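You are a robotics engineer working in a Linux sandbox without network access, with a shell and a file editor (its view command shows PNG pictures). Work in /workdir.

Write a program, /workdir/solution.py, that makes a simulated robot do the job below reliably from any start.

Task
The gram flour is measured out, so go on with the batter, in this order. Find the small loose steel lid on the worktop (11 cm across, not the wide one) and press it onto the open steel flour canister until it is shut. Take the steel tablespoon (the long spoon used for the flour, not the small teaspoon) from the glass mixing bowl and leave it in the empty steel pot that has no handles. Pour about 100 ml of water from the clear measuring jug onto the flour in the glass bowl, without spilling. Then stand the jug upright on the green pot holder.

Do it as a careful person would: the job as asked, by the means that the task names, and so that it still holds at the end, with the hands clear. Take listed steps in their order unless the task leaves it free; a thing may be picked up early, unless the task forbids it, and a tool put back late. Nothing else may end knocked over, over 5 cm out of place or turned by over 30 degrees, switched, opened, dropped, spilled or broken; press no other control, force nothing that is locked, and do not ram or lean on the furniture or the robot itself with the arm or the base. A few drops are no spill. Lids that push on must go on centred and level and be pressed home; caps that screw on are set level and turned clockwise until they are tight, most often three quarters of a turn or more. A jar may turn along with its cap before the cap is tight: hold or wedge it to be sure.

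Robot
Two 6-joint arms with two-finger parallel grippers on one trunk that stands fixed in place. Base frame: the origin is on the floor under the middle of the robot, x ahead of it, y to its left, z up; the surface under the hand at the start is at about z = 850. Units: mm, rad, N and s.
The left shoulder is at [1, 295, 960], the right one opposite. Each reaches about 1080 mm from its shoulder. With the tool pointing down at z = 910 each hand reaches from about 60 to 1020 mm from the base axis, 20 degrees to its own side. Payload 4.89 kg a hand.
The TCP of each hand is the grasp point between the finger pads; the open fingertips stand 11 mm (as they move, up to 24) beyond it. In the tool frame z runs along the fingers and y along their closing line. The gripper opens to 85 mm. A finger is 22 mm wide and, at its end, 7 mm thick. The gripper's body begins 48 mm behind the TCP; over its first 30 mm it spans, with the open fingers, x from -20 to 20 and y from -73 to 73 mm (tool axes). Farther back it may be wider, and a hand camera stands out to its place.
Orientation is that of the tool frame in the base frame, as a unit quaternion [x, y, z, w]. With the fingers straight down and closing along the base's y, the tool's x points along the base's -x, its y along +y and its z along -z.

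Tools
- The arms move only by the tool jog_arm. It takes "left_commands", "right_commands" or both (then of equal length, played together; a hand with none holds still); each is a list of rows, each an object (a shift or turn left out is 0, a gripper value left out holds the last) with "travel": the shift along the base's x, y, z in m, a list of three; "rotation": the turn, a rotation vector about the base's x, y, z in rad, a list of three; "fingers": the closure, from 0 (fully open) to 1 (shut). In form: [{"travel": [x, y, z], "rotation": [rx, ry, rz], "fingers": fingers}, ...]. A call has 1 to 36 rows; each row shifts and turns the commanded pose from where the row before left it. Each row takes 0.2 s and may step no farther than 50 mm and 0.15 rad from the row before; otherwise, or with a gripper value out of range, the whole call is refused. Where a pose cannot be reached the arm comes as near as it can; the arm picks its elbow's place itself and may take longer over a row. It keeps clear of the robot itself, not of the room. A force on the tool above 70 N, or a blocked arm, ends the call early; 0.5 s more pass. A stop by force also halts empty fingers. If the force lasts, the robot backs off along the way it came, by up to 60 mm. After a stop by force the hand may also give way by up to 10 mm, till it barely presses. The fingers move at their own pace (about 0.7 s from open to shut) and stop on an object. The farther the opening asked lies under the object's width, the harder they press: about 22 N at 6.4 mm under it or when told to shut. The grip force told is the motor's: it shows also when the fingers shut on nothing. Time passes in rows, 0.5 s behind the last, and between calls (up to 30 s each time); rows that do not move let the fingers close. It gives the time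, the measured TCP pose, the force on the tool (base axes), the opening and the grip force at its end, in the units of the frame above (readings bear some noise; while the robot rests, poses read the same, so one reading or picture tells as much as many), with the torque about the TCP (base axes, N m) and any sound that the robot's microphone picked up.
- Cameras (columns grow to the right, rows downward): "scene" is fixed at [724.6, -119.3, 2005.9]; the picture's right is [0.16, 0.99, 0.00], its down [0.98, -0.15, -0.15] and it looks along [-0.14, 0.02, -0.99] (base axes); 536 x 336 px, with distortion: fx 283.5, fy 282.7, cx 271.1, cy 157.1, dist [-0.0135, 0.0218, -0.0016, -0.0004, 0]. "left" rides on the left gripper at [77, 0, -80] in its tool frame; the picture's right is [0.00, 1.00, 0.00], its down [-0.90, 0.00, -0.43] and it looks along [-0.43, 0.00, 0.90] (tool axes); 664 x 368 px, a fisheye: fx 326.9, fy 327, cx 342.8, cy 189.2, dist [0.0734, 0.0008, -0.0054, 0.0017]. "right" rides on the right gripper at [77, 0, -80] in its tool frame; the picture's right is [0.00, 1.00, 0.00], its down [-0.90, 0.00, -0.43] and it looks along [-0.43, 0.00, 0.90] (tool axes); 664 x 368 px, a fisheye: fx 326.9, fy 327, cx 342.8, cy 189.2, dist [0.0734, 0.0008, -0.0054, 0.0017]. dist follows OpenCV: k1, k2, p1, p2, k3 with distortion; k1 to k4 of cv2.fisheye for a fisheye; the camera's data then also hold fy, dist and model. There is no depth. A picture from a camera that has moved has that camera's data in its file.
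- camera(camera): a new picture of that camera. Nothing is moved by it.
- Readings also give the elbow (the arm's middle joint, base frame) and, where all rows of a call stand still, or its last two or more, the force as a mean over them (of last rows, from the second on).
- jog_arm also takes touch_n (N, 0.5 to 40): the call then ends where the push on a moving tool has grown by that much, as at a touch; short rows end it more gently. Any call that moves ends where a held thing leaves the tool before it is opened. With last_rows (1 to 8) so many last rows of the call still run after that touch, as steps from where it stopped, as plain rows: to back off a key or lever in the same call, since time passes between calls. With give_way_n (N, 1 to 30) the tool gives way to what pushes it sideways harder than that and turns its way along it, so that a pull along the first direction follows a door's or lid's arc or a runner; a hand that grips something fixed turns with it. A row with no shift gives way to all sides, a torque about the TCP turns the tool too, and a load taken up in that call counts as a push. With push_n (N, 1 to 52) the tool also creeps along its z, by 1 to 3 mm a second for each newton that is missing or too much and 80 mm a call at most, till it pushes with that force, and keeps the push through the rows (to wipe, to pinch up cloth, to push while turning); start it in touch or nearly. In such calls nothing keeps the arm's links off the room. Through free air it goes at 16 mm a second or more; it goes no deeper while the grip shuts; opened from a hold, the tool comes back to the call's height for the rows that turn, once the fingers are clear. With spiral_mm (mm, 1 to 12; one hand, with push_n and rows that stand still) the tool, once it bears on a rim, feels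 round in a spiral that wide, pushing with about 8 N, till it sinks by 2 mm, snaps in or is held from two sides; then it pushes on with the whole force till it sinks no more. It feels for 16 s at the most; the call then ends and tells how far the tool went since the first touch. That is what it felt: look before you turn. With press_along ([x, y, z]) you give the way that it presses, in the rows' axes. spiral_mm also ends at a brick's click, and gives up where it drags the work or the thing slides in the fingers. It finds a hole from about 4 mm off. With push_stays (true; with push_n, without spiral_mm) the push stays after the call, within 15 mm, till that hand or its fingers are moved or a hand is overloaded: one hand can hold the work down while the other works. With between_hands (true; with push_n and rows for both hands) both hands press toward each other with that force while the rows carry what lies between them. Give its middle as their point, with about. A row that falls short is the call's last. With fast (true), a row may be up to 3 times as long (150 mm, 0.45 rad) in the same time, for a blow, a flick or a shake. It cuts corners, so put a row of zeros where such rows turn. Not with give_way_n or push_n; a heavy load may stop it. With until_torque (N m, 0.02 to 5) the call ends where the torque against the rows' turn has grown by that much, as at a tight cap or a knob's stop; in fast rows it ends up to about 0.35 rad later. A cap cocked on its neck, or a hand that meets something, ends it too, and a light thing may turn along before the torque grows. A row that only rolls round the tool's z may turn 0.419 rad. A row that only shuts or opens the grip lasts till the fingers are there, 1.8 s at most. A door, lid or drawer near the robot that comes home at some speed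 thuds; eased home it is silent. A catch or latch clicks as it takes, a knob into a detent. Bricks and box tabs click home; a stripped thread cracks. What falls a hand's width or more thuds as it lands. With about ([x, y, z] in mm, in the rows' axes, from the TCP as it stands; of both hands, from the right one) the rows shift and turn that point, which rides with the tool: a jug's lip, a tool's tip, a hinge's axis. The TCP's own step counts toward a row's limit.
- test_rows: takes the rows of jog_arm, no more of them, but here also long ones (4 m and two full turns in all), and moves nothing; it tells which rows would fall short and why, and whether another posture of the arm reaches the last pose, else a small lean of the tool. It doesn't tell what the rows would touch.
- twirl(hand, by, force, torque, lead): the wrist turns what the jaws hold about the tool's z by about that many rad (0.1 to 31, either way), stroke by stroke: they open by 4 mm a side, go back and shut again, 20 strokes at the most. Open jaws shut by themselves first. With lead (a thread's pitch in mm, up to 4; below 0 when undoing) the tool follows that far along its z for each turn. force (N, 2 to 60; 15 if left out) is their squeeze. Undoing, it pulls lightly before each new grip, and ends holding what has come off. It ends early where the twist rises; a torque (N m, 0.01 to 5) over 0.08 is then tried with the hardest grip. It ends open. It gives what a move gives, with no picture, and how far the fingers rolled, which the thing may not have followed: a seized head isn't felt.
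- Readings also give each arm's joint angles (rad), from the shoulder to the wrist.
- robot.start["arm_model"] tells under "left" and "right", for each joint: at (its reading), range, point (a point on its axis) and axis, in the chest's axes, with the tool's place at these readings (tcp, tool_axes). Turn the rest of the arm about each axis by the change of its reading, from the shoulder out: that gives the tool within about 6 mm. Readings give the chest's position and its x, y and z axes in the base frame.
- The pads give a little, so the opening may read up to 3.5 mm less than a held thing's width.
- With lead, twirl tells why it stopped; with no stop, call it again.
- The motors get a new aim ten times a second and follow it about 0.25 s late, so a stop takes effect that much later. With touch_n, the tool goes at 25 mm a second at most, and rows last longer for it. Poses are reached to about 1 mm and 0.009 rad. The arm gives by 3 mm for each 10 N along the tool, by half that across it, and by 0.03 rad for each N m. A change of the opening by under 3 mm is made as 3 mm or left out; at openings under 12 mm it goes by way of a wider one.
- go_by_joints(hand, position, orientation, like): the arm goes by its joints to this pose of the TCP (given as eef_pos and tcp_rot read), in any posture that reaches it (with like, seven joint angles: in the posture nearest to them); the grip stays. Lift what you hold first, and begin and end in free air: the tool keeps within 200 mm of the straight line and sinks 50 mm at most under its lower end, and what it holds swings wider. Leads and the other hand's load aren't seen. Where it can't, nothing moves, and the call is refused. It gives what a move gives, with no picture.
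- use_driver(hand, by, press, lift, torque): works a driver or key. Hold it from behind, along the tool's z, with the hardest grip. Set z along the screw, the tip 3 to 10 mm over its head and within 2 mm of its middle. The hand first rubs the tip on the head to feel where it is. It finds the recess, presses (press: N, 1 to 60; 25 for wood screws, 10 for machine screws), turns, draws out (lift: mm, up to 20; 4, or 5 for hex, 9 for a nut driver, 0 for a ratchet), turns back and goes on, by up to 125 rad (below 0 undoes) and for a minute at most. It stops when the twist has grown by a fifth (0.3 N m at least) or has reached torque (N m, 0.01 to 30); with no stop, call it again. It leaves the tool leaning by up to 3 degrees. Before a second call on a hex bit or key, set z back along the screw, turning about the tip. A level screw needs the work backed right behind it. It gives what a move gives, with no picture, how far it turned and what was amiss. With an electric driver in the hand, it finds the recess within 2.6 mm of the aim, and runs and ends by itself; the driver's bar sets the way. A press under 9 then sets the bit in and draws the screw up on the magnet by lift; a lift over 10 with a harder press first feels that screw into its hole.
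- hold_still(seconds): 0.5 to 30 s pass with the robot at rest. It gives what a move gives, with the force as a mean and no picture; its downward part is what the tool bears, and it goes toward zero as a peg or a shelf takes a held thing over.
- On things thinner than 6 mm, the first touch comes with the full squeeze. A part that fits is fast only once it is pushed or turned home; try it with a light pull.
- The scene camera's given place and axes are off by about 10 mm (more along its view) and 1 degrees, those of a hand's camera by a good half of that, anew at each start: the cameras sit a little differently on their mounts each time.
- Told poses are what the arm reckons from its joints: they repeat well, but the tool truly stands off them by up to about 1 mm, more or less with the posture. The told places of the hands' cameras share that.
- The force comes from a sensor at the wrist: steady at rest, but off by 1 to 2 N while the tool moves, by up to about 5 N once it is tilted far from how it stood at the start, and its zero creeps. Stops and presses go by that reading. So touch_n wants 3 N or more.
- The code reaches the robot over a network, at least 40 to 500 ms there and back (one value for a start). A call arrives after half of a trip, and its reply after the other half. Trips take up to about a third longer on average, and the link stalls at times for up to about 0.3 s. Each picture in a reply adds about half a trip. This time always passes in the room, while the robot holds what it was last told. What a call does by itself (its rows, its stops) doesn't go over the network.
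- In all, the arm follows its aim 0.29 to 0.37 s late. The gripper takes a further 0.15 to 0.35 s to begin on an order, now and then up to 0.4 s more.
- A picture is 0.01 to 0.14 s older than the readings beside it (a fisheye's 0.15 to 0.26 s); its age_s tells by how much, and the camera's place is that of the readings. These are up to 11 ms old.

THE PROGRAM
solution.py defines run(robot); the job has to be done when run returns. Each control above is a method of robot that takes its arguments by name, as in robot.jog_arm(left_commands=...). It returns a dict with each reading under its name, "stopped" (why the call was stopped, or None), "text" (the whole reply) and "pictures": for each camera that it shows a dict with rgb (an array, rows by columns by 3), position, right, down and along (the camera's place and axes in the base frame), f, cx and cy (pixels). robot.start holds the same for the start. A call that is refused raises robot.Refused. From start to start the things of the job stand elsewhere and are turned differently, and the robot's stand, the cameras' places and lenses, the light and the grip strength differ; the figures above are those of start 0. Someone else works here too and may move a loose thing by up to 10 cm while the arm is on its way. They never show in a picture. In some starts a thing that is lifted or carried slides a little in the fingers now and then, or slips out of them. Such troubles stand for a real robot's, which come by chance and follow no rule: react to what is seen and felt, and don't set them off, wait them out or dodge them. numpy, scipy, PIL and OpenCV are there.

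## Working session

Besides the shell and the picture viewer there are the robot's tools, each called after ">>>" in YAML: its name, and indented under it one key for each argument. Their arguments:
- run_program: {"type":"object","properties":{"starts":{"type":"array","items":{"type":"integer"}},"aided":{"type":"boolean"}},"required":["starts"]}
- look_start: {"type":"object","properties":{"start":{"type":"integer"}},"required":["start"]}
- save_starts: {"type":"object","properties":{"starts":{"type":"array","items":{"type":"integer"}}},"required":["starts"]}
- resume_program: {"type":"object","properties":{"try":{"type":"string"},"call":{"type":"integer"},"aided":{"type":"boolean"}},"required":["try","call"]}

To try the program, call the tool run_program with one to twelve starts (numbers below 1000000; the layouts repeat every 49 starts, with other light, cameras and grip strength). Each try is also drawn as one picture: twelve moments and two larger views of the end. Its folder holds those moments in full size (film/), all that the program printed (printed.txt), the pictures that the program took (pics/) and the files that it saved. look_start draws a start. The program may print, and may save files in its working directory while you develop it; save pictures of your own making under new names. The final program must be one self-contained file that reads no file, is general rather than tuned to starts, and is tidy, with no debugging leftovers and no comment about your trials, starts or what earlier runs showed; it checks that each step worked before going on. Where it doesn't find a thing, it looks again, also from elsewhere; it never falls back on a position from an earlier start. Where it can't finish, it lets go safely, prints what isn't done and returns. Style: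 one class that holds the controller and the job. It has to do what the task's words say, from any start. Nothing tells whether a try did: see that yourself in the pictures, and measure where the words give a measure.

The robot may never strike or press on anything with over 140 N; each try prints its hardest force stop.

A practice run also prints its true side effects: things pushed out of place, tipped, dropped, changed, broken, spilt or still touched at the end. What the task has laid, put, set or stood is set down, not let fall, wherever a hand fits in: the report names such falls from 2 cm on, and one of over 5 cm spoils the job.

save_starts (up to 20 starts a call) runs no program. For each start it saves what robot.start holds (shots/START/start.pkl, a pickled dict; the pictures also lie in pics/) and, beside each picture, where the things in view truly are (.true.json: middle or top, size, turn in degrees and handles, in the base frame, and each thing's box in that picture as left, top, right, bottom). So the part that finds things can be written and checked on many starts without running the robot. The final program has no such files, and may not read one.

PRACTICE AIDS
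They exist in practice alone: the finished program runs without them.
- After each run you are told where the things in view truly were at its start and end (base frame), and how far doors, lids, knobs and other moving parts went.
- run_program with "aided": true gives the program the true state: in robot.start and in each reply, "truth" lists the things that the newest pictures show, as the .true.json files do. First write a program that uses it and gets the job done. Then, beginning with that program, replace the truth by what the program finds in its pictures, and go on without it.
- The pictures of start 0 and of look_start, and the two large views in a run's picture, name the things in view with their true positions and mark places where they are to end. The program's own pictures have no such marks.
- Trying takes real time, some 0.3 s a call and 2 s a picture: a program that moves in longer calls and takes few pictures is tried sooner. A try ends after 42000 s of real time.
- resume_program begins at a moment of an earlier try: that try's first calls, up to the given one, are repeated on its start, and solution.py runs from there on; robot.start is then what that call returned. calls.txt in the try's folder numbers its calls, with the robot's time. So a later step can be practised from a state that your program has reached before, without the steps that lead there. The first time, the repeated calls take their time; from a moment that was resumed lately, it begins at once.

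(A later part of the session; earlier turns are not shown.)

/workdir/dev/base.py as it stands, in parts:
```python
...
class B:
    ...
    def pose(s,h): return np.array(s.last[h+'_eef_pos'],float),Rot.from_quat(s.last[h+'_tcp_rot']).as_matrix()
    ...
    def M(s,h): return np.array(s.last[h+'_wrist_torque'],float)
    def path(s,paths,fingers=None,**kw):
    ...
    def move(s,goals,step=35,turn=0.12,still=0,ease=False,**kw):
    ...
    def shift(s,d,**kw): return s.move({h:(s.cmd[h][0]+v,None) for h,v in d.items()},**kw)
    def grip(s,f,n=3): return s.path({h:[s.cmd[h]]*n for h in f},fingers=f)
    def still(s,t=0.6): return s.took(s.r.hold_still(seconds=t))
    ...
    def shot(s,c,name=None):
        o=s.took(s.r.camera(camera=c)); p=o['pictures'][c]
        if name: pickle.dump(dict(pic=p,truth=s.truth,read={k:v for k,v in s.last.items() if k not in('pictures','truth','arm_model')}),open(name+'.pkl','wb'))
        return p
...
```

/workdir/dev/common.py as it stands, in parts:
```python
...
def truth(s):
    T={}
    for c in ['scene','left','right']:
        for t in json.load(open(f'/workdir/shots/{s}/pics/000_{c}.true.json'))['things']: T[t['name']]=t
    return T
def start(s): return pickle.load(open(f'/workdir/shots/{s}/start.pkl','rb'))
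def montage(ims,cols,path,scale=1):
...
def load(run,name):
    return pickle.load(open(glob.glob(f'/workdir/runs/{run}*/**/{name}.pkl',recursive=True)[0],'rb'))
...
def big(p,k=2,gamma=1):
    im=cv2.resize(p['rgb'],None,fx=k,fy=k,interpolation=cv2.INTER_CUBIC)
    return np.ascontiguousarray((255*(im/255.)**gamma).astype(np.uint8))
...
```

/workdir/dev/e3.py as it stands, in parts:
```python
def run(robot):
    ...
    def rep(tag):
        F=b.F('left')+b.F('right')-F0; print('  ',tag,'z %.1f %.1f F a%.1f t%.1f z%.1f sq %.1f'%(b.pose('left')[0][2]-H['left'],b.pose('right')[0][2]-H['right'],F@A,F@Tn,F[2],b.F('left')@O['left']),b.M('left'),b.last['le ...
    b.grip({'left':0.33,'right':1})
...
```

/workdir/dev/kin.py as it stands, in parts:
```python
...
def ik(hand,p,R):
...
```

>>> run_program:
  starts: [3]
  aided: true

```text
start 3: the program ran to its end; ended at 181 s after 103 calls; force stops 0; side effects: none; picture: runs/013_start3/film.png
truly, at the start (base frame, mm): gram flour canister middle [419.0, 155.0, 912.0], turned 129.0 degrees; steel tablespoon middle [918.0, -117.0, 905.0], turned -152.0 degrees; small steel pot middle [441.0, -63.0, 894.0], turned -150.0 degrees; measuring jug middle [860.0, -293.0, 922.0], turned 84.0 degrees; glass mixing bowl middle [952.0, -81.0, 890.0], turned -90.0 degrees; pot holder middle [429.0, -364.0, 856.0], turned 48.0 degrees; gram flour canister lid middle [490.0, 310.0, 859.0], turned -90.0 degrees; ladle middle [650.0, -50.0, 894.0], turned -86.0 degrees; spice box lid middle [695.0, 360.0, 857.0], turned -90.0 degrees; teaspoon middle [500.0, 500.0, 857.0], turned -90.0 degrees; chopped onion bowl middle [750.0, 150.0, 868.0], turned -90.0 degrees
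truly, at the end (base frame, mm): gram flour canister middle [419.0, 155.0, 912.0], turned 129.0 degrees; steel tablespoon middle [924.0, -115.0, 903.0], turned -149.0 degrees; small steel pot middle [441.0, -63.0, 894.0], turned -150.0 degrees; measuring jug middle [806.0, -257.0, 922.0], turned 77.0 degrees; glass mixing bowl middle [952.0, -81.0, 890.0], turned -90.0 degrees; pot holder middle [429.0, -364.0, 856.0], turned 48.0 degrees; chopped coriander bowl middle [755.0, -40.0, 868.0], turned -90.0 degrees; ladle middle [650.0, -50.0, 894.0], turned -86.0 degrees; chopped green chilli bowl middle [745.0, 55.0, 868.0], turned -90.0 degrees; used soup spoon middle [979.0, 84.0, 869.0], turned 24.0 degrees; gram flour canister lid middle [490.0, 310.0, 859.0], turned -90.0 degrees; skimmer middle [981.0, -470.0, 1237.0], turned -175.0 degrees; small steel plate middle [952.0, 124.0, 860.0], turned -90.0 degrees; soup spoon middle [935.0, 150.0, 869.0], turned 104.0 degrees; teaspoon middle [500.0, 500.0, 857.0], turned -90.0 degrees; soup spoon middle [986.0, 148.0, 869.0], turned 100.0 degrees
truly, parts that move: big burner knob turns from 0 (shut) to 170 (open) degrees: 0 at the start, 0 to 0 on the way, 0 at the end

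     [962.0, 55.0, 1028.0] yaw 78.0 tilt 44 [914.0, 1141.0]
tilt48 right t 82.5 p [932.0, 42.5, 1089.4] F [-1.4, -1.6, -7.5] T [0.18, -0.11, -0.03] w 6.8 g 27.2
     right t 85.1 p [932.1, 42.5, 1089.3] F [-1.2, -1.4, -7.7] T [0.17, -0.1, -0.02] w 6.8 g 26.9
tilt50 right t 89.3 p [931.6, 38.6, 1089.5] F [-1.4, -1.4, -7.5] T [0.14, -0.08, -0.04] w 6.8 g 26.8
     right t 91.8 p [931.6, 38.6, 1089.5] F [-1.5, -1.4, -7.5] T [0.15, -0.1, -0.07] w 6.8 g 26.9
tilt52 right t 96.0 p [931.0, 36.3, 1089.1] F [-1.1, -1.8, -7.6] T [0.16, -0.09, 0.02] w 6.8 g 27.0
     right t 98.6 p [931.0, 36.3, 1089.1] F [-1.2, -1.7, -7.7] T [0.15, -0.1, -0.01] w 6.8 g 26.8
     [961.0, 53.0, 1027.0] yaw 77.0 tilt 50 [913.0, 1142.0]
tilt54 right t 102.8 p [930.8, 33.8, 1089.3] F [-1.9, -1.6, -8.1] T [0.19, -0.18, -0.08] w 6.8 g 26.9
     right t 105.4 p [930.8, 33.8, 1089.3] F [-1.7, -1.9, -7.9] T [0.19, -0.15, -0.04] w 6.8 g 27.0
tilt56 right t 109.6 p [929.9, 30.2, 1088.9] F [-1.5, -1.8, -8.1] T [0.17, -0.12, -0.02] w 6.8 g 27.4
     right t 112.2 p [929.9, 30.2, 1088.9] F [-1.5, -2.0, -8.0] T [0.18, -0.12, -0.01] w 6.8 g 26.5
tilt58 right t 116.3 p [930.0, 27.0, 1088.7] F [-1.9, -1.8, -7.7] T [0.15, -0.12, -0.06] w 6.8 g 26.7
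     right t 118.9 p [930.0, 27.0, 1088.7] F [-1.9, -1.7, -7.4] T [0.13, -0.09, -0.07] w 6.8 g 27.0
     [961.0, 50.0, 1029.0] yaw 77.0 tilt 56 [916.0, 1143.0]
tilt60 right t 123.2 p [929.9, 24.0, 1087.9] F [-1.7, -1.7, -7.8] T [0.17, -0.14, -0.07] w 6.8 g 26.7
     right t 125.8 p [929.9, 24.0, 1087.9] F [-1.8, -1.6, -7.8] T [0.19, -0.15, -0.09] w 6.8 g 26.5
tilt62 right t 129.9 p [929.4, 20.4, 1088.1] F [-2.1, -1.8, -7.7] T [0.19, -0.19, -0.11] w 6.8 g 27.2
     right t 132.5 p [929.4, 20.4, 1088.1] F [-2.2, -1.9, -7.4] T [0.19, -0.19, -0.1] w 6.8 g 26.6
tilt64 right t 136.6 p [928.0, 17.1, 1087.6] F [-1.6, -1.9, -6.9] T [0.14, -0.15, -0.04] w 6.8 g 26.7
     right t 139.2 p [928.0, 17.1, 1087.6] F [-1.8, -2.0, -6.8] T [0.17, -0.17, -0.06] w 6.8 g 26.5
     [960.0, 46.0, 1031.0] yaw 76.0 tilt 62 [919.0, 1143.0]
back44 right t 144.2 p [933.4, 46.6, 1092.9] F [-1.2, -2.0, -5.9] T [0.21, -0.15, 0.04] w 6.8 g 27.4
    back [902.0, 53.0, 1058.0] yaw 78.0 tilt 28 [952.0, 1163.0]
lifted right t 162.4 p [785.8, -216.2, 993.7] F [-0.3, -2.6, -4.1] T [0.5, 0.03, 0.17] w 6.8 g 27.0
    back [807.0, -255.0, 939.0] yaw 79.0 tilt 2 [863.0, 1014.0]
     [806.0, -257.0, 922.0] yaw 77.0 tilt 0 [850.0, 995.0]
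short right 90.2 [0.127, 1.11, 0.0, 0.031, 1.11, 1.545, -0.492]
```

```bash
cd /workdir; cut -c1-200 runs/013_start3/printed.txt | head -24
```

```text
     [860.0, -293.0, 922.0] yaw 84.0 tilt 0 [850.0, 995.0]
     [805.0, -257.0, 922.0] yaw 81.0 tilt 0 [850.0, 995.0]
empty right t 38.1 p [752.5, -221.8, 1035.4] F [-0.3, -2.0, -0.7] T [0.24, -0.09, 0.12] w 29.9 g 0.0
in right t 43.6 p [784.7, -216.7, 974.2] F [-0.1, -2.0, -0.2] T [0.23, -0.04, 0.12] w 29.9 g 0.1
gripped right t 47.4 p [784.9, -217.0, 974.4] F [0.2, -1.7, -0.4] T [0.39, 0.02, 0.09] w 7.1 g 27.1
    gripped [805.0, -255.0, 923.0] yaw 81.0 tilt 1 [848.0, 998.0]
lifted right t 51.9 p [784.8, -216.4, 993.5] F [-0.1, -2.0, -6.6] T [0.51, 0.01, 0.12] w 7.1 g 27.0
    lifted [805.0, -255.0, 943.0] yaw 81.0 tilt 2 [867.0, 1019.0]
over right t 67.8 p [876.0, 60.6, 1123.5] F [-1.0, -2.1, -6.8] T [0.32, -0.07, 0.07] w 7.1 g 27.0
     [900.0, 51.0, 1062.0] yaw 80.0 tilt 28 [956.0, 1168.0]
tilt46 right t 75.7 p [932.7, 44.5, 1091.2] F [-1.1, -1.2, -7.7] T [0.17, -0.1, -0.03] w 6.8 g 26.5
     right t 78.3 p [932.7, 44.5, 1091.2] F [-0.8, -1.5, -7.2] T [0.14, -0.04, 0.03] w 6.8 g 27.2
     [962.0, 55.0, 1028.0] yaw 78.0 tilt 44 [914.0, 1141.0]
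tilt48 right t 82.5 p [932.0, 42.5, 1089.4] F [-1.4, -1.6, -7.5] T [0.18, -0.11, -0.03] w 6.8 g 27.2
     right t 85.1 p [932.1, 42.5, 1089.3] F [-1.2, -1.4, -7.7] T [0.17, -0.1, -0.02] w 6.8 g 26.9
tilt50 right t 89.3 p [931.6, 38.6, 1089.5] F [-1.4, -1.4, -7.5] T [0.14, -0.08, -0.04] w 6.8 g 26.8
     right t 91.8 p [931.6, 38.6, 1089.5] F [-1.5, -1.4, -7.5] T [0.15, -0.1, -0.07] w 6.8 g 26.9
tilt52 right t 96.0 p [931.0, 36.3, 1089.1] F [-1.1, -1.8, -7.6] T [0.16, -0.09, 0.02] w 6.8 g 27.0
     right t 98.6 p [931.0, 36.3, 1089.1] F [-1.2, -1.7, -7.7] T [0.15, -0.1, -0.01] w 6.8 g 26.8
     [961.0, 53.0, 1027.0] yaw 77.0 tilt 50 [913.0, 1142.0]
tilt54 right t 102.8 p [930.8, 33.8, 1089.3] F [-1.9, -1.6, -8.1] T [0.19, -0.18, -0.08] w 6.8 g 26.9
     right t 105.4 p [930.8, 33.8, 1089.3] F [-1.7, -1.9, -7.9] T [0.19, -0.15, -0.04] w 6.8 g 27.0
tilt56 right t 109.6 p [929.9, 30.2, 1088.9] F [-1.5, -1.8, -8.1] T [0.17, -0.12, -0.02] w 6.8 g 27.4
     right t 112.2 p [929.9, 30.2, 1088.9] F [-1.5, -2.0, -8.0] T [0.18, -0.12, -0.01] w 6.8 g 26.5
```

```bash
cd /workdir
cat > /tmp/v.py <<'E'
import sys; sys.path.insert(0,'dev')
from common import *
ims=[big(load('013',n)['pic'],1,0.7) for n in ('before0','after0','before1','after1','before2','after2')]
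montage(ims,2,'viz/a.png')
ims=[big(load('013',n)['pic'],1,0.7) for n in ('lifted','lifted2','tilt48','tilt56','tilt64','bowl')]
montage(ims,2,'viz/b.png')
E
python3 /tmp/v.py
```

```text
(no output)
```

View /workdir/viz/a.png

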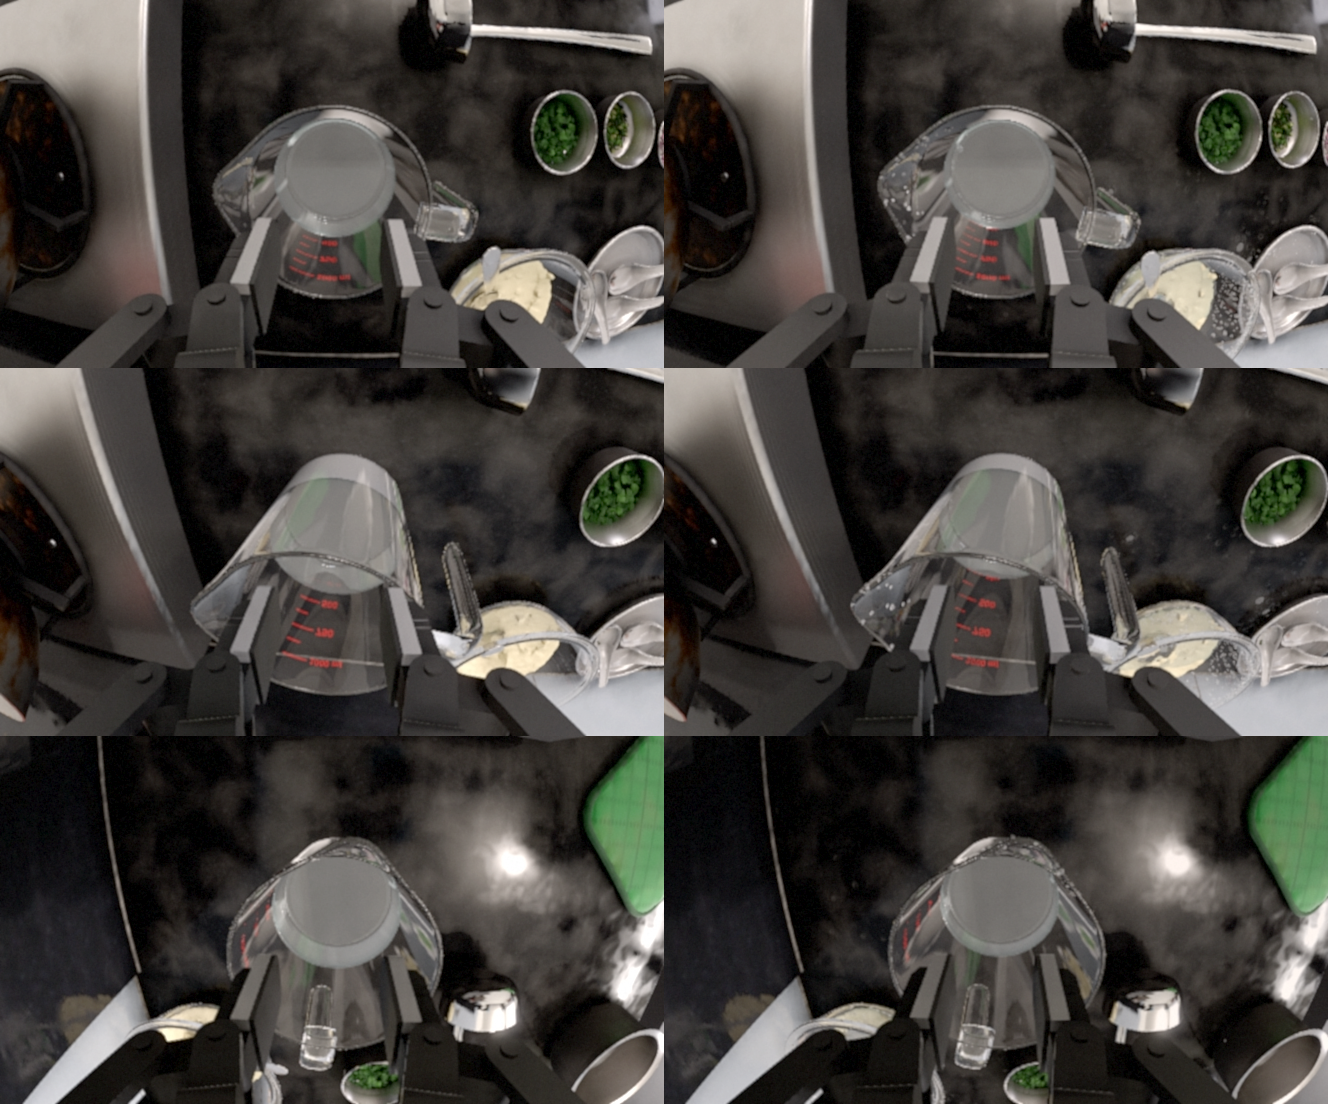

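View /workdir/viz/b.png

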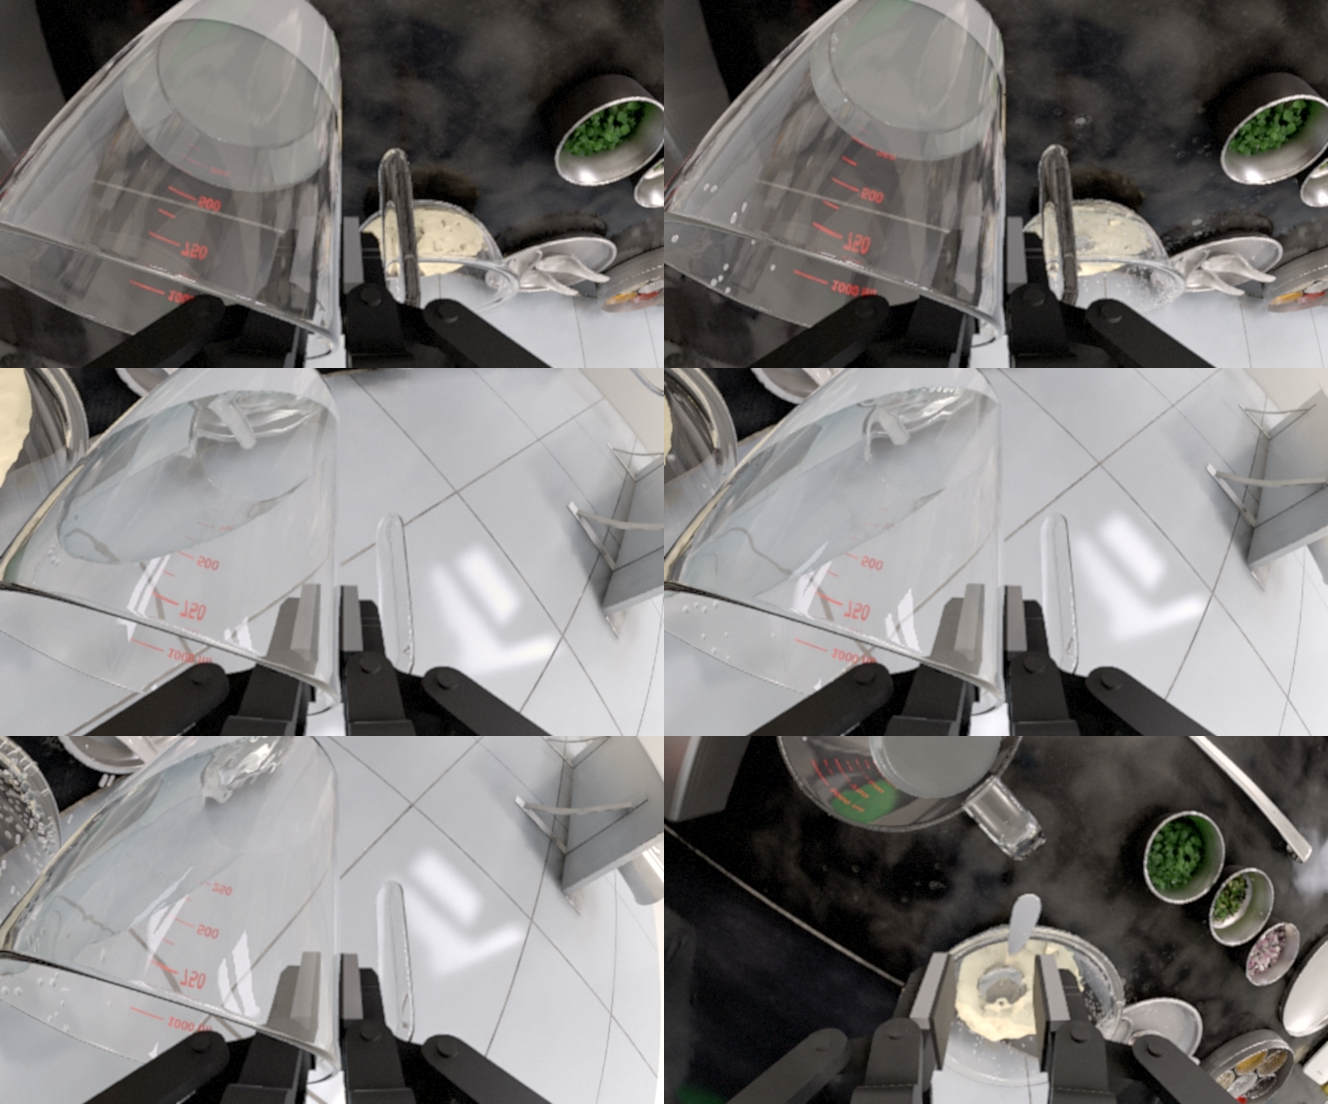

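```bash
cd /workdir/dev
cat > psi.py <<'E'
from common import *
from kin import *
def hd(a): return np.array([np.cos(np.radians(a)),np.sin(np.radians(a)),0])
def frame(z,x):
    z=z/np.linalg.norm(z); x=x-z*(x@z); x/=np.linalg.norm(x); return np.column_stack([x,np.cross(z,x),z])
def balls(half): return np.array([(0,s*half,z,r) for s in(-1,1) for z,r in((-45,20),(-70,20))]+[(0,s*(half-18),0,14) for s in (-1,1)]+[(0,0,-100,43),(77,0,-88,30),(45,0,-100,28)])
be=np.radians(10)
for s in range(49):
    T=truth(s); lid=np.array(T['gram flour canister lid']['centre'])*[1,1,0]; can=np.array(T['gram flour canister']['centre'])*[1,1,0]; out=[]
    for psi in range(-170,10,5):
        cl=1e9; D=0; q7=0; Dm=1e9
        for h,O,d,half in (('left',hd(psi+180),62,50),('right',hd(psi),71,32)):
            R=frame(-Z*np.cos(be)-O*np.sin(be),O)
            for e in (0,12):
                B=balls(half); P=lid+O*(d+e)+Z*875+B[:,:3]@R.T
                cl=min(cl,(np.hypot(*(P-can)[:,:2].T)-52-B[:,3]).min())
            ks=[ik(h,c+O*d+Z*z,R) for c,z in((lid,875),(lid,1020),(can,1020))]
            D=max(D,*[k['D'] for k in ks]); Dm=min(Dm,*[k['D'] for k in ks]); q=[k['q'][5] for k in ks]; q7=max(q7,*np.abs(q),np.ptp(q))
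        out.append((min(cl,30,800-D,(2.95-q7)*100)-abs(psi+70)*0.05,psi,cl,D,q7,Dm))
    b=max(out); v=can-lid
    print(s,lid[:2],'can %d %d'%(np.hypot(*v[:2]),np.degrees(np.arctan2(v[1],v[0]))),'psi %d cl %d D %d q7 %.2f Dmin %d'%b[1:])
E
python3 psi.py
```

```text
0 [490. 260.] can 143 -111 psi -40 cl 37 D 749 q7 1.86 Dmin 276
1 [490. 360.] can 185 -120 psi -70 cl 41 D 767 q7 1.66 Dmin 314
2 [490. 260.] can 194 -86 psi -50 cl 31 D 730 q7 1.82 Dmin 286
3 [490. 310.] can 170 -114 psi -60 cl 35 D 747 q7 1.45 Dmin 295
4 [490. 310.] can 182 -120 psi -70 cl 38 D 729 q7 1.54 Dmin 311
5 [490. 310.] can 207 -92 psi -60 cl 30 D 747 q7 1.58 Dmin 295
6 [440. 310.] can 139 -97 psi -30 cl 27 D 776 q7 1.95 Dmin 216
7 [490. 310.] can 190 -86 psi -130 cl 35 D 685 q7 2.49 Dmin 415Traceback (most recent call last):
  File "/workdir/dev/psi.py", line 9, in <module>
    T=truth(s); lid=np.array(T['gram flour canister lid']['centre'])*[1,1,0]; can=np.array(T['gram flour canister']['centre'])*[1,1,0]; out=[]
                             ~^^^^^^^^^^^^^^^^^^^^^^^^^^^
KeyError: 'gram flour canister lid'
```

```bash
cd /workdir/dev; python3 - <<'E'
s=open('psi.py').read()
s=s.replace("T=truth(s); lid=np.array(T['gram flour canister lid']['centre'])*[1,1,0];","T=truth(s)\n    if 'gram flour canister' not in T: print(s,'none'); continue\n    lid=(np.array(T['glass mixing bowl']['centre'])+[490-952,391,0])*[1,1,0];")
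open('psi.py','w').write(s)
E
python3 psi.py | awk '{printf "%s | ", $0; if (NR%2==0) print ""}'; python3 - <<'E'
import sys; sys.path.insert(0,'/workdir/dev')
from common import *
L=np.array([start(s)['left_eef_pos']+start(s)['right_eef_pos'] for s in range(52)]); print(L.min(0),L.max(0))
print(np.array([start(s)['left_tcp_rot']+start(s)['right_tcp_rot'] for s in range(52)]).std(0))
E
```

```text
0 [490. 260.] can 143 -111 psi -40 cl 37 D 749 q7 1.86 Dmin 276 | 1 [490. 360.] can 185 -120 psi -70 cl 41 D 767 q7 1.66 Dmin 314 | 
2 [490. 260.] can 194 -86 psi -50 cl 31 D 730 q7 1.82 Dmin 286 | 3 [490. 310.] can 170 -114 psi -60 cl 35 D 747 q7 1.45 Dmin 295 | 
4 [490. 310.] can 182 -120 psi -70 cl 38 D 729 q7 1.54 Dmin 311 | 5 [490. 310.] can 207 -92 psi -60 cl 30 D 747 q7 1.58 Dmin 295 | 
6 [440. 310.] can 139 -97 psi -30 cl 27 D 776 q7 1.95 Dmin 216 | 7 [490. 310.] can 190 -86 psi -130 cl 35 D 685 q7 2.49 Dmin 415 | 
8 [540. 310.] can 161 -118 psi -65 cl 24 D 767 q7 1.41 Dmin 349 | 9 [540. 310.] can 149 -88 psi -145 cl 19 D 717 q7 2.69 Dmin 483 | 
10 [490. 310.] can 144 -86 psi -145 cl 18 D 695 q7 2.70 Dmin 435 | 11 [490. 360.] can 139 -107 psi -55 cl 7 D 793 q7 1.48 Dmin 288 | 
12 [440. 310.] can 211 -118 psi -70 cl 61 D 702 q7 1.58 Dmin 266 | 13 [440. 310.] can 143 -82 psi -145 cl 24 D 675 q7 2.72 Dmin 388 | 
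14 [540. 310.] can 200 -115 psi -70 cl 47 D 758 q7 1.50 Dmin 358 | 15 [540. 310.] can 146 -88 psi -150 cl 25 D 721 q7 2.76 Dmin 488 | 
16 [540. 310.] can 173 -122 psi -70 cl 33 D 758 q7 1.50 Dmin 358 | 17 [440. 310.] can 206 -89 psi -55 cl 34 D 728 q7 1.63 Dmin 243 | 
18 [440. 360.] can 194 -89 psi -125 cl 30 D 704 q7 2.55 Dmin 361 | 19 [490. 260.] can 169 -121 psi -65 cl 37 D 702 q7 1.40 Dmin 306 | 
20 [440. 310.] can 165 -97 psi -40 cl 36 D 756 q7 1.81 Dmin 225 | 21 [440. 260.] can 168 -92 psi -35 cl 37 D 729 q7 1.98 Dmin 229 | 
22 [490. 310.] can 189 -119 psi -70 cl 43 D 729 q7 1.54 Dmin 311 | 23 [490. 260.] can 181 -128 psi -70 cl 50 D 693 q7 1.40 Dmin 314 | 
24 [440. 310.] can 141 -92 psi -30 cl 22 D 776 q7 1.97 Dmin 216 | 25 [490. 310.] can 204 -106 psi -70 cl 40 D 729 q7 1.54 Dmin 311 | 
26 [440. 260.] can 188 -100 psi -60 cl 30 D 682 q7 1.55 Dmin 254 | 27 [440. 260.] can 190 -85 psi -45 cl 32 D 710 q7 1.86 Dmin 237 | 
28 [490. 260.] can 136 -70 psi -145 cl 36 D 654 q7 2.60 Dmin 442 | 29 [490. 360.] can 147 -82 psi -140 cl 19 D 732 q7 2.73 Dmin 428 | 
30 [490. 360.] can 157 -116 psi -65 cl 19 D 775 q7 1.57 Dmin 305 | 31 [490. 360.] can 134 -160 psi -70 cl 37 D 767 q7 1.72 Dmin 314 | 
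32 [490. 260.] can 175 -112 psi -60 cl 35 D 711 q7 1.53 Dmin 299 | 33 [440. 360.] can 188 -92 psi -55 cl 26 D 766 q7 1.53 Dmin 244 | 
34 [440. 310.] can 208 -99 psi -65 cl 35 D 710 q7 1.49 Dmin 258 | 35 [490. 310.] can 226 -121 psi -70 cl 79 D 729 q7 1.54 Dmin 311 | 
36 [540. 360.] can 184 -124 psi -85 cl 25 D 773 q7 1.87 Dmin 387 | 37 [490. 310.] can 160 -98 psi -45 cl 26 D 775 q7 1.76 Dmin 274 | 
38 [490. 360.] can 198 -83 psi -120 cl 35 D 724 q7 2.44 Dmin 401 | 39 [490. 360.] can 186 -46 psi -90 cl 31 D 740 q7 1.99 Dmin 350 | 
40 [540. 260.] can 192 -83 psi -45 cl 31 D 770 q7 1.94 Dmin 326 | 41 [490. 360.] can 219 -109 psi -70 cl 56 D 767 q7 1.66 Dmin 314 | 
42 [540. 310.] can 165 -117 psi -65 cl 26 D 767 q7 1.41 Dmin 349 | 43 [440. 310.] can 159 -80 psi -140 cl 33 D 670 q7 2.65 Dmin 382 | 
44 [440. 310.] can 209 -114 psi -70 cl 54 D 702 q7 1.58 Dmin 266 | 45 [440. 310.] can 205 -97 psi -60 cl 42 D 719 q7 1.51 Dmin 250 | 
46 [540. 360.] can 220 -98 psi -130 cl 33 D 749 q7 2.56 Dmin 463 | 47 [540. 260.] can 134 -107 psi -40 cl 24 D 780 q7 1.90 Dmin 322 | 
48 [440. 260.] can 156 -91 psi -30 cl 33 D 739 q7 2.05 Dmin 227 | [ 365.9   60.  1161.8  359.2 -369.1 1160.6] [ 558.6  286.5 1270.1  594.3 -106.6 1270. ]
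[0. 0. 0. 0. 0. 0. 0. 0.]
```

```bash
cd /workdir; grep -h -o "stopped in.*" runs/*/calls.txt runs/*/printed.txt | sed 's/[0-9]\+/N/g' | sort | uniq -c | sort -rn | head; head -c 1500 runs/013_start3/calls.txt; python3 - <<'E'
import sys; sys.path.insert(0,'/workdir/dev')
from common import *
print(load('013','lifted')['read']['text'])
E
grep -h "TEXT" runs/*/printed.txt | sed 's/[0-9]\+/N/g' | sort | uniq -c | sort -rn | head
```

```text
      9 stopped in row N (left hand): the force on the tool changed by as much as was asked; the commanded pose now lies on the row's line, as far along as the tool got
      2 stopped in row N (right hand): the held thing left the tool; the commanded pose is now the measured one
      2 stopped in row N (left hand): the held thing left the tool; the commanded pose is now the measured one
1 1.6 s jog_arm
2 1.7 s camera
3 5.0 s jog_arm
4 6.1 s jog_arm
5 9.2 s jog_arm
6 11.2 s jog_arm
7 13.1 s jog_arm
8 16.6 s jog_arm
9 19.2 s jog_arm
10 21.1 s jog_arm
11 23.3 s jog_arm
12 23.4 s camera
13 26.9 s jog_arm
14 27.0 s camera
15 28.9 s jog_arm
16 29.0 s camera
17 32.9 s jog_arm
18 33.0 s camera
19 36.1 s jog_arm
20 38.1 s hold_still
21 41.6 s jog_arm
22 43.6 s hold_still
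23 45.3 s jog_arm
24 47.4 s hold_still
25 47.4 s camera
26 47.6 s camera
27 49.9 s jog_arm
28 51.9 s hold_still
29 52.0 s camera
30 52.1 s camera
31 56.4 s jog_arm
32 64.3 s jog_arm
33 65.7 s jog_arm
34 67.8 s hold_still
35 67.9 s camera
36 68.0 s camera
37 71.7 s jog_arm
38 73.1 s jog_arm
39 75.7 s hold_still
40 78.3 s hold_still
41 78.3 s camera
42 78.5 s camera
43 80.0 s jog_arm
44 82.5 s hold_still
45 85.1 s hold_still
46 85.2 s camera
47 86.7 s jog_arm
48 89.3 s hold_still
49 91.8 s hold_still
50 91.9 s camera
51 93.4 s jog_arm
52 96.0 s hold_still
53 98.6 s hold_still
54 98.7 s camera
55 98.8 s camera
56 100.3 s jog_arm
57 102.8 s hold_still
58 105.4 s hold_still
59 105.5 s camera
60 107.0 s jog_arm
61 109.6 s hold_still
62 112.2 s hold_still
63 112.2 s camera
64 113.7 s jog_arm
65 116.3 s hold_still
66 118.9 s hold_still
67 119.0 s camera
68 119.1 s camera
69 120.6 s jog_arm
70 123.2 s hold_still
71 125.8 s hold_still
72 125.8 s camera
73 127.3 s jog_arm
74 129.9 s hold_still
75 132.5 s hold_still
76 132.6 s camera
77 134.1 s jog_arm
78 136.6 s hold_still
79 139.2 s hold_still
80 139.3 s camertaken
      1 TEXT ['heard: thud']
      1 TEXT ['heard: snap']
```

```bash
cd /workdir; cat > dev/e6.py <<'E'
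def run(robot):
    b=B(robot)
    def lidt(tag):
        b.shot('left'); t=b.truth['gram flour canister lid']; c=b.truth['gram flour canister']; print('      ',tag,t['centre'],t['tilt'],c['centre'],c['tilt'])
    b.move({'left':(np.array([420,330,1280.]),None),'right':(np.array([420,-150,1280.]),None)}); b.shot('left'); b.shot('scene')
    v=b.T('gram flour canister')-b.T('gram flour canister lid')
    psi=-145 if np.degrees(np.arctan2(v[1],v[0]))>-90 else -60
    O={'right':hd(psi),'left':hd(psi+180)}; A=O['right']; Tn=hd(psi+90); be=np.radians(10)
    R={h:frame(-Z*np.cos(be)-O[h]*np.sin(be),O[h]) for h in O}
    H={'left':20.0*np.cos(be)+1.9+1.8,'right':24.2*np.cos(be)+1.9+1.8}
    def both(d,**kw): return b.shift({h:np.array(d,float) for h in O},**kw)
    def wrench():
        c=b.pose('left')[0]+A*60.2-Z*H['left']
        F=b.F('left')+b.F('right'); M=sum(b.M(h)*1000+np.cross(b.pose(h)[0]-c,b.F(h)) for h in O)
        return np.array([F@A,F@Tn,F[2],-M@Tn,M@A])
    def rep(tag):
        W=wrench()-W0; print('  ',tag,'z %.1f %.1f F a%.1f t%.1f z%.1f  cop a%.0f t%.0f sq %.1f'%(b.pose('left')[0][2]-H['left'],b.pose('right')[0][2]-H['right'],*W[:3],W[3]/max(W[2],1),W[4]/max(W[2],1),b.F('left')@O['left']),b.last['left_gripper_width'],'t',b.last['time_s'])
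    b.grip({'left':0.33,'right':1})
    c=b.T('gram flour canister lid')*[1,1,0]
    b.move({h:(c+O[h]*90+Z*1100,R[h]) for h in O})
    D={'left':60.2,'right':71}
    b.move({h:(c+O[h]*(D[h]+(8 if h=='left' else 14))+Z*(862+H[h]),R[h]) for h in O})
    b.move({h:(c+O[h]*(D[h]+(8 if h=='left' else 14))+Z*(850+H[h]),R[h]) for h in O},step=4)
    b.shift({'left':A*14},step=3,still=2); W0=wrench(); rep('pushed'); lidt('')
    print('  rel',(b.T('gram flour canister lid')-b.pose('left')[0])@A,(b.T('gram flour canister lid')-b.pose('left')[0])@Tn)
    b.shift({'right':-A*12},step=2,touch_n=4)
    b.shift({h:-O[h]*4.5 for h in O},step=1,still=3); rep('grip'); lidt('')
    print('  rel',(b.T('gram flour canister lid')-b.pose('left')[0])@A,(b.T('gram flour canister lid')-b.pose('left')[0])@Tn,'sep',(b.pose('right')[0]-b.pose('left')[0])@A)
    both(Z*140,step=20,ease=True)
    for k,(da,dt) in enumerate(((0,0),(2,0),(0,2),(-2,0),(0,-2),(1,1),(-1,-1),(3,-2))):
        can=b.T('gram flour canister')
        goal=can*[1,1,0]-A*D['left']+Z*(850+125+6+H['left'])+A*da+Tn*dt
        both((goal-b.pose('left')[0])*[1,1,0],step=20,ease=True); both(goal-b.pose('left')[0],step=5,still=3); b.still()
        W0=wrench(); print('off',da,dt,(b.pose('left')[0]-goal).round(1)); rep('above'); lidt('')
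        o=both(-Z*9,step=1,touch_n=3); b.still(); rep('touch' if o['stopped'] else 'free')
        if o['stopped']:
            k=np.arange(1,35)/34; r=3*np.sqrt(k)*np.minimum(1,(1-k)*8); a=2*np.pi*3.2*np.sqrt(k)
            d=np.stack([r*np.cos(a),r*np.sin(a),-0.7-1.6*k],1); d=np.r_[d,d[-1:],d[-1:]]
            b.path({h:[(b.cmd[h][0]+x,R[h]) for x in d] for h in O}); rep('spiral'); lidt('')
        o=both(-Z*12,step=1,touch_n=4); b.still(); rep('down'); lidt('')
        both(Z*22,step=4)
E
cat dev/base.py dev/e6.py > solution.py
```

```text
(no output)
```

>>> run_program:
  starts: [3,10]
  aided: true

```text
start 3: the program ran to its end; ended at 147 s after 97 calls; force stops 0; side effects: besan tin/cap is still touched; picture: runs/014_start3/film.png
truly, at the start (base frame, mm): gram flour canister middle [419.0, 155.0, 912.0], turned 129.0 degrees; steel tablespoon middle [918.0, -117.0, 905.0], turned -152.0 degrees; small steel pot middle [441.0, -63.0, 894.0], turned -150.0 degrees; measuring jug middle [860.0, -293.0, 922.0], turned 84.0 degrees; glass mixing bowl middle [952.0, -81.0, 890.0], turned -90.0 degrees; pot holder middle [429.0, -364.0, 856.0], turned 48.0 degrees; gram flour canister lid middle [490.0, 310.0, 859.0], turned -90.0 degrees; ladle middle [650.0, -50.0, 894.0], turned -86.0 degrees; spice box lid middle [695.0, 360.0, 857.0], turned -90.0 degrees; teaspoon middle [500.0, 500.0, 857.0], turned -90.0 degrees; chopped onion bowl middle [750.0, 150.0, 868.0], turned -90.0 degrees
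truly, at the end (base frame, mm): gram flour canister middle [418.0, 157.0, 912.0], turned 127.0 degrees; steel tablespoon middle [918.0, -117.0, 905.0], turned -152.0 degrees; small steel pot middle [441.0, -63.0, 894.0], turned -150.0 degrees; measuring jug middle [860.0, -293.0, 922.0], turned 84.0 degrees; glass mixing bowl middle [952.0, -81.0, 890.0], turned -90.0 degrees; pot holder middle [429.0, -364.0, 856.0], turned 48.0 degrees; gram flour canister lid middle [418.0, 153.0, 998.0], turned -89.0 degrees; ladle middle [650.0, -50.0, 894.0], turned -86.0 degrees; chopped green chilli bowl middle [745.0, 55.0, 868.0], turned -90.0 degrees; teaspoon middle [500.0, 500.0, 857.0], turned -90.0 degrees; chopped onion bowl middle [750.0, 150.0, 868.0], turned -90.0 degrees; chopped coriander bowl middle [755.0, -40.0, 868.0], turned -90.0 degrees; spice box lid middle [695.0, 360.0, 857.0], turned -90.0 degrees; kitchen scale tare button middle [632.0, 550.0, 869.0], slid to -0.0 (shut 0.0, open 2.0)
truly, parts that move: kitchen scale tare button slides from 0 (shut) to 2 (open) mm: -0 at the start, -0 to -0 on the way, -0 at the end; top brown cabinet drawer slides from 0 (shut) to 575 (open) mm: 0 at the start, 0 to 0 on the way, 0 at the end
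19.0, 155.0, 912.0] 0
   free z 972.2 973.3 F a-0.5 t0.2 z2.4  cop a-35 t-23 sq 1.6 57.6 t 54.1
   down z 971.0 971.4 F a-0.2 t-0.6 z0.2  cop a-63 t49 sq 2.4 57.6 t 56.7
        [420.0, 153.0, 984.0] 3 [419.0, 155.0, 912.0] 0
off 0 2 [-0.2  0.3  0.3]
   above z 981.3 982.3 F a0.0 t0.0 z0.0  cop a0 t0 sq 2.4 57.6 t 62.8
        [421.0, 155.0, 995.0] 3 [419.0, 155.0, 912.0] 0
   touch z 972.7 974.0 F a-0.1 t0.3 z-0.9  cop a69 t-57 sq 2.8 57.1 t 66.7
   spiral z 972.3 973.2 F a0.1 t0.3 z-0.9  cop a8 t-40 sq 3.1 57.6 t 74.6
        [421.0, 155.0, 985.0] 2 [418.0, 157.0, 912.0] 0
   down z 969.9 971.6 F a-0.3 t0.1 z-0.3  cop a100 t-33 sq 3.0 57.6 t 77.5
        [421.0, 155.0, 984.0] 4 [418.0, 157.0, 912.0] 0
off -2 0 [-0.1  0.2  0.2]
   above z 981.2 982.7 F a0.0 t0.0 z0.0  cop a0 t0 sq 2.9 57.1 t 83.6
        [417.0, 158.0, 995.0] 4 [418.0, 157.0, 912.0] 0
   free z 972.4 974.4 F a-0.1 t0.3 z1.0  cop a220 t108 sq 2.8 57.6 t 87.3
   down z 961.0 961.5 F a-0.8 t0.0 z0.2  cop a138 t12 sq 0.2 57.1 t 91.6
        [417.0, 159.0, 980.0] 10 [418.0, 157.0, 912.0] 0
off 0 -2 [ 0.4 -0.2  0.7]
   above z 981.7 982.8 F a0.0 t0.0 z0.0  cop a0 t0 sq 2.4 57.1 t 97.2
        [417.0, 155.0, 995.0] 10 [418.0, 157.0, 912.0] 0
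   free z 972.9 973.5 F a0.3 t-0.3 z1.7  cop a-85 t38 sq -0.0 57.1 t 101.0
   down z 967.5 967.8 F a0.8 t-0.2 z0.8  cop a-107 t63 sq 0.5 57.1 t 104.2
        [417.0, 155.0, 986.0] 2 [418.0, 157.0, 912.0] 0
off 1 1 [0.3 0.  0.5]
   above z 981.5 981.9 F a0.0 t0.0 z0.0  cop a0 t0 sq 0.7 57.1 t 110.1
        [420.0, 156.0, 998.0] 5 [418.0, 157.0, 912.0] 0
   free z 972.5 973.2 F a0.0 t-0.6 z0.2  cop a19 t162 sq 1.5 57.1 t 113.9
   down z 960.8 960.4 F a0.2 t-0.0 z-0.7  cop a12 t34 sq -0.4 57.1 t 118.1
        [420.0, 156.0, 980.0] 11 [418.0, 157.0, 912.0] 0
off -1 -1 [-0.  -0.1  1. ]
   above z 982.0 982.1 F a0.0 t0.0 z0.0  cop a0 t0 sq 1.0 57.1 t 123.8
        [416.0, 156.0, 997.0] 8 [418.0, 157.0, 912.0] 0
   free z 972.6 973.7 F a0.0 t-0.1 z1.1  cop a9 t-2 sq 0.6 57.1 t 127.6
   down z 968.8 970.0 F a-0.4 t0.3 z-0.4  cop a96 t-42 sq 0.5 57.1 t 130.5
        [416.0, 157.0, 988.0] 3 [418.0, 157.0, 912.0] 0
off 3 -2 [ 0.3 -0.   0.2]
   above z 981.2 981.8 F a0.0 t0.0 z0.0  cop a0 t0 sq 1.4 57.1 t 136.6
        [418.0, 153.0, 999.0] 3 [418.0, 157.0, 912.0] 0
   free z 972.3 972.8 F a-0.5 t0.7 z0.1  cop a85 t-154 sq 0.7 57.1 t 140.4
   down z 960.0 961.2 F a-0.3 t0.1 z0.5  cop a138 t-47 sq 0.4 57.1 t 144.6
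        [417.0, 152.0, 980.0] 13 [418.0, 157.0, 912.0] 0

start 10: the program ran to its end; ended at 165 s after 101 calls; force stops 0; side effects: besan tin/cap is still touched; picture: runs/014_start10/film.png
truly, at the start (base frame, mm): gram flour canister middle [498.0, 166.0, 912.0], turned -96.0 degrees; steel tablespoon middle [918.0, -117.0, 905.0], turned -152.0 degrees; small steel pot middle [493.0, -42.0, 894.0], turned 5.0 degrees; measuring jug middle [750.0, -306.0, 922.0], turned 162.0 degrees; glass mixing bowl middle [952.0, -81.0, 890.0], turned -90.0 degrees; pot holder middle [455.0, -289.0, 856.0], turned 27.0 degrees; ladle middle [650.0, -50.0, 894.0], turned -86.0 degrees; steel kadai pan middle [795.0, -590.0, 1036.0], turned -65.0 degrees; big burner knob middle [606.0, -590.0, 906.0], turned to 0.0 degrees (shut 0.0, open 170.0); gram flour canister lid middle [490.0, 310.0, 859.0], turned -90.0 degrees; big burner pan support middle [795.0, -590.0, 964.0], turned -90.0 degrees; skimmer middle [981.0, -470.0, 1237.0], turned -175.0 degrees; chopped coriander bowl middle [755.0, -40.0, 868.0], turned -90.0 degrees
truly, at the end (base frame, mm): gram flour canister middle [497.0, 165.0, 912.0], turned -104.0 degrees; steel tablespoon middle [918.0, -117.0, 905.0], turned -152.0 degrees; small steel pot middle [493.0, -42.0, 894.0], turned 5.0 degrees; measuring jug middle [750.0, -306.0, 922.0], turned 162.0 degrees; glass mixing bowl middle [952.0, -81.0, 890.0], turned -90.0 degrees; pot holder middle [455.0, -289.0, 856.0], turned 27.0 degrees; gram flour canister lid middle [492.0, 164.0, 994.0], turned -87.0 degrees; chopped onion bowl middle [750.0, 150.0, 868.0], turned -90.0 degrees; spice box lid middle [695.0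, 360.0, 857.0], turned -90.0 degrees; chopped green chilli bowl middle [745.0, 55.0, 868.0], turned -90.0 degrees; teaspoon middle [500.0, 500.0, 857.0], turned -90.0 degrees; chopped coriander bowl middle [755.0, -40.0, 868.0], turned -90.0 degrees; ladle middle [650.0, -50.0, 894.0], turned -86.0 degrees; coriander powder cup middle [872.0, 313.0, 868.0], turned -90.0 degrees; cumin seed cup middle [853.0, 374.0, 868.0], turned -90.0 degrees; kitchen scale tare button middle [632.0, 550.0, 869.0], slid to -0.0 (shut 0.0, open 2.0)
truly, parts that move: big burner knob turns from 0 (shut) to 170 (open) degrees: 0 at the start, 0 to 0 on the way, 0 at the end; kitchen scale tare button slides from 0 (shut) to 2 (open) mm: -0 at the start, -0 to -0 on the way, -0 at the end; top brown cabinet drawer slides from 0 (shut) to 575 (open) mm: 0 at the start, 0 to 0 on the way, 0 at the end
-152 sq 0.6 57.1 t 64.5
        [494.0, 163.0, 982.0] 6 [496.0, 166.0, 912.0] 0
off 0 2 [-0.2  0.1 -0.1]
   above z 980.9 975.7 F a0.0 t0.0 z0.0  cop a0 t0 sq 3.8 57.6 t 70.7
        [496.0, 163.0, 991.0] 6 [496.0, 166.0, 912.0] 0
   touch z 975.0 970.8 F a-0.3 t-0.5 z-0.2  cop a154 t98 sq 1.8 57.1 t 74.3
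   spiral z 974.6 970.5 F a-0.2 t0.1 z-0.9  cop a-43 t-8 sq 3.3 57.6 t 82.2
        [495.0, 163.0, 985.0] 7 [497.0, 168.0, 912.0] 0
   down z 968.3 962.3 F a-0.2 t-1.2 z1.0  cop a163 t139 sq 1.0 57.1 t 86.0
        [494.0, 163.0, 982.0] 11 [497.0, 168.0, 912.0] 0
off -2 0 [-0.1 -0.3  0.1]
   above z 981.1 975.1 F a0.0 t0.0 z0.0  cop a0 t0 sq 2.7 57.1 t 92.0
        [497.0, 168.0, 992.0] 9 [497.0, 168.0, 912.0] 0
   free z 971.9 966.5 F a1.3 t-0.6 z-0.5  cop a-233 t19 sq 2.0 57.6 t 95.7
   down z 959.3 953.8 F a1.4 t0.9 z-0.7  cop a-290 t-212 sq 0.1 57.1 t 100.0
        [497.0, 167.0, 978.0] 6 [497.0, 168.0, 912.0] 0
off 0 -2 [-0.3 -0.6 -0.5]
   above z 980.5 974.8 F a0.0 t0.0 z0.0  cop a0 t0 sq 2.8 57.6 t 105.7
        [495.0, 168.0, 994.0] 7 [497.0, 168.0, 912.0] 0
   free z 971.6 966.3 F a0.8 t0.2 z0.8  cop a-132 t-32 sq 1.1 57.1 t 109.5
   down z 959.4 953.9 F a0.5 t0.5 z0.3  cop a-47 t-71 sq 0.4 57.1 t 113.7
        [495.0, 168.0, 978.0] 10 [497.0, 167.0, 912.0] 0
off 1 1 [-0.2  0.2  0.4]
   above z 981.4 975.6 F a0.0 t0.0 z0.0  cop a0 t0 sq 1.0 57.1 t 119.5
        [495.0, 165.0, 993.0] 12 [498.0, 166.0, 913.0] 0
   free z 972.6 966.6 F a-1.5 t0.5 z2.7  cop a100 t-17 sq 2.3 57.6 t 123.2
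   down z 960.6 954.4 F a0.4 t-0.1 z2.9  cop a8 t45 sq -0.5 57.1 t 127.5
        [495.0, 165.0, 979.0] 11 [498.0, 165.0, 912.0] 0
off -1 -1 [ 0.5  0.2 -0.7]
   above z 980.3 975.1 F a0.0 t0.0 z0.0  cop a0 t0 sq 1.2 57.1 t 133.2
        [497.0, 165.0, 993.0] 10 [498.0, 165.0, 912.0] 0
   touch z 975.8 970.0 F a0.1 t-0.1 z1.0  cop a-1 t27 sq 1.2 57.1 t 136.6
   spiral z 975.4 969.2 F a-0.4 t0.8 z0.7  cop a26 t-96 sq 2.0 57.6 t 144.5
        [496.0, 165.0, 990.0] 6 [498.0, 165.0, 912.0] 0
   down z 962.8 957.4 F a0.1 t0.1 z0.4  cop a21 t46 sq 0.5 57.1 t 148.8
        [496.0, 166.0, 979.0] 11 [498.0, 165.0, 912.0] 0
off 3 -2 [-0.5  0.2  0.3]
   above z 981.3 975.0 F a0.0 t0.0 z0.0  cop a0 t0 sq 3.0 57.6 t 154.6
        [492.0, 164.0, 995.0] 7 [498.0, 165.0, 912.0] 0
   free z 972.0 966.2 F a0.0 t-0.5 z-0.4  cop a-166 t22 sq 0.5 57.1 t 158.3
   down z 959.9 954.4 F a0.5 t0.6 z0.2  cop a-290 t-145 sq 0.2 57.1 t 162.6
        [491.0, 165.0, 980.0] 14 [497.0, 165.0, 912.0] 0
```

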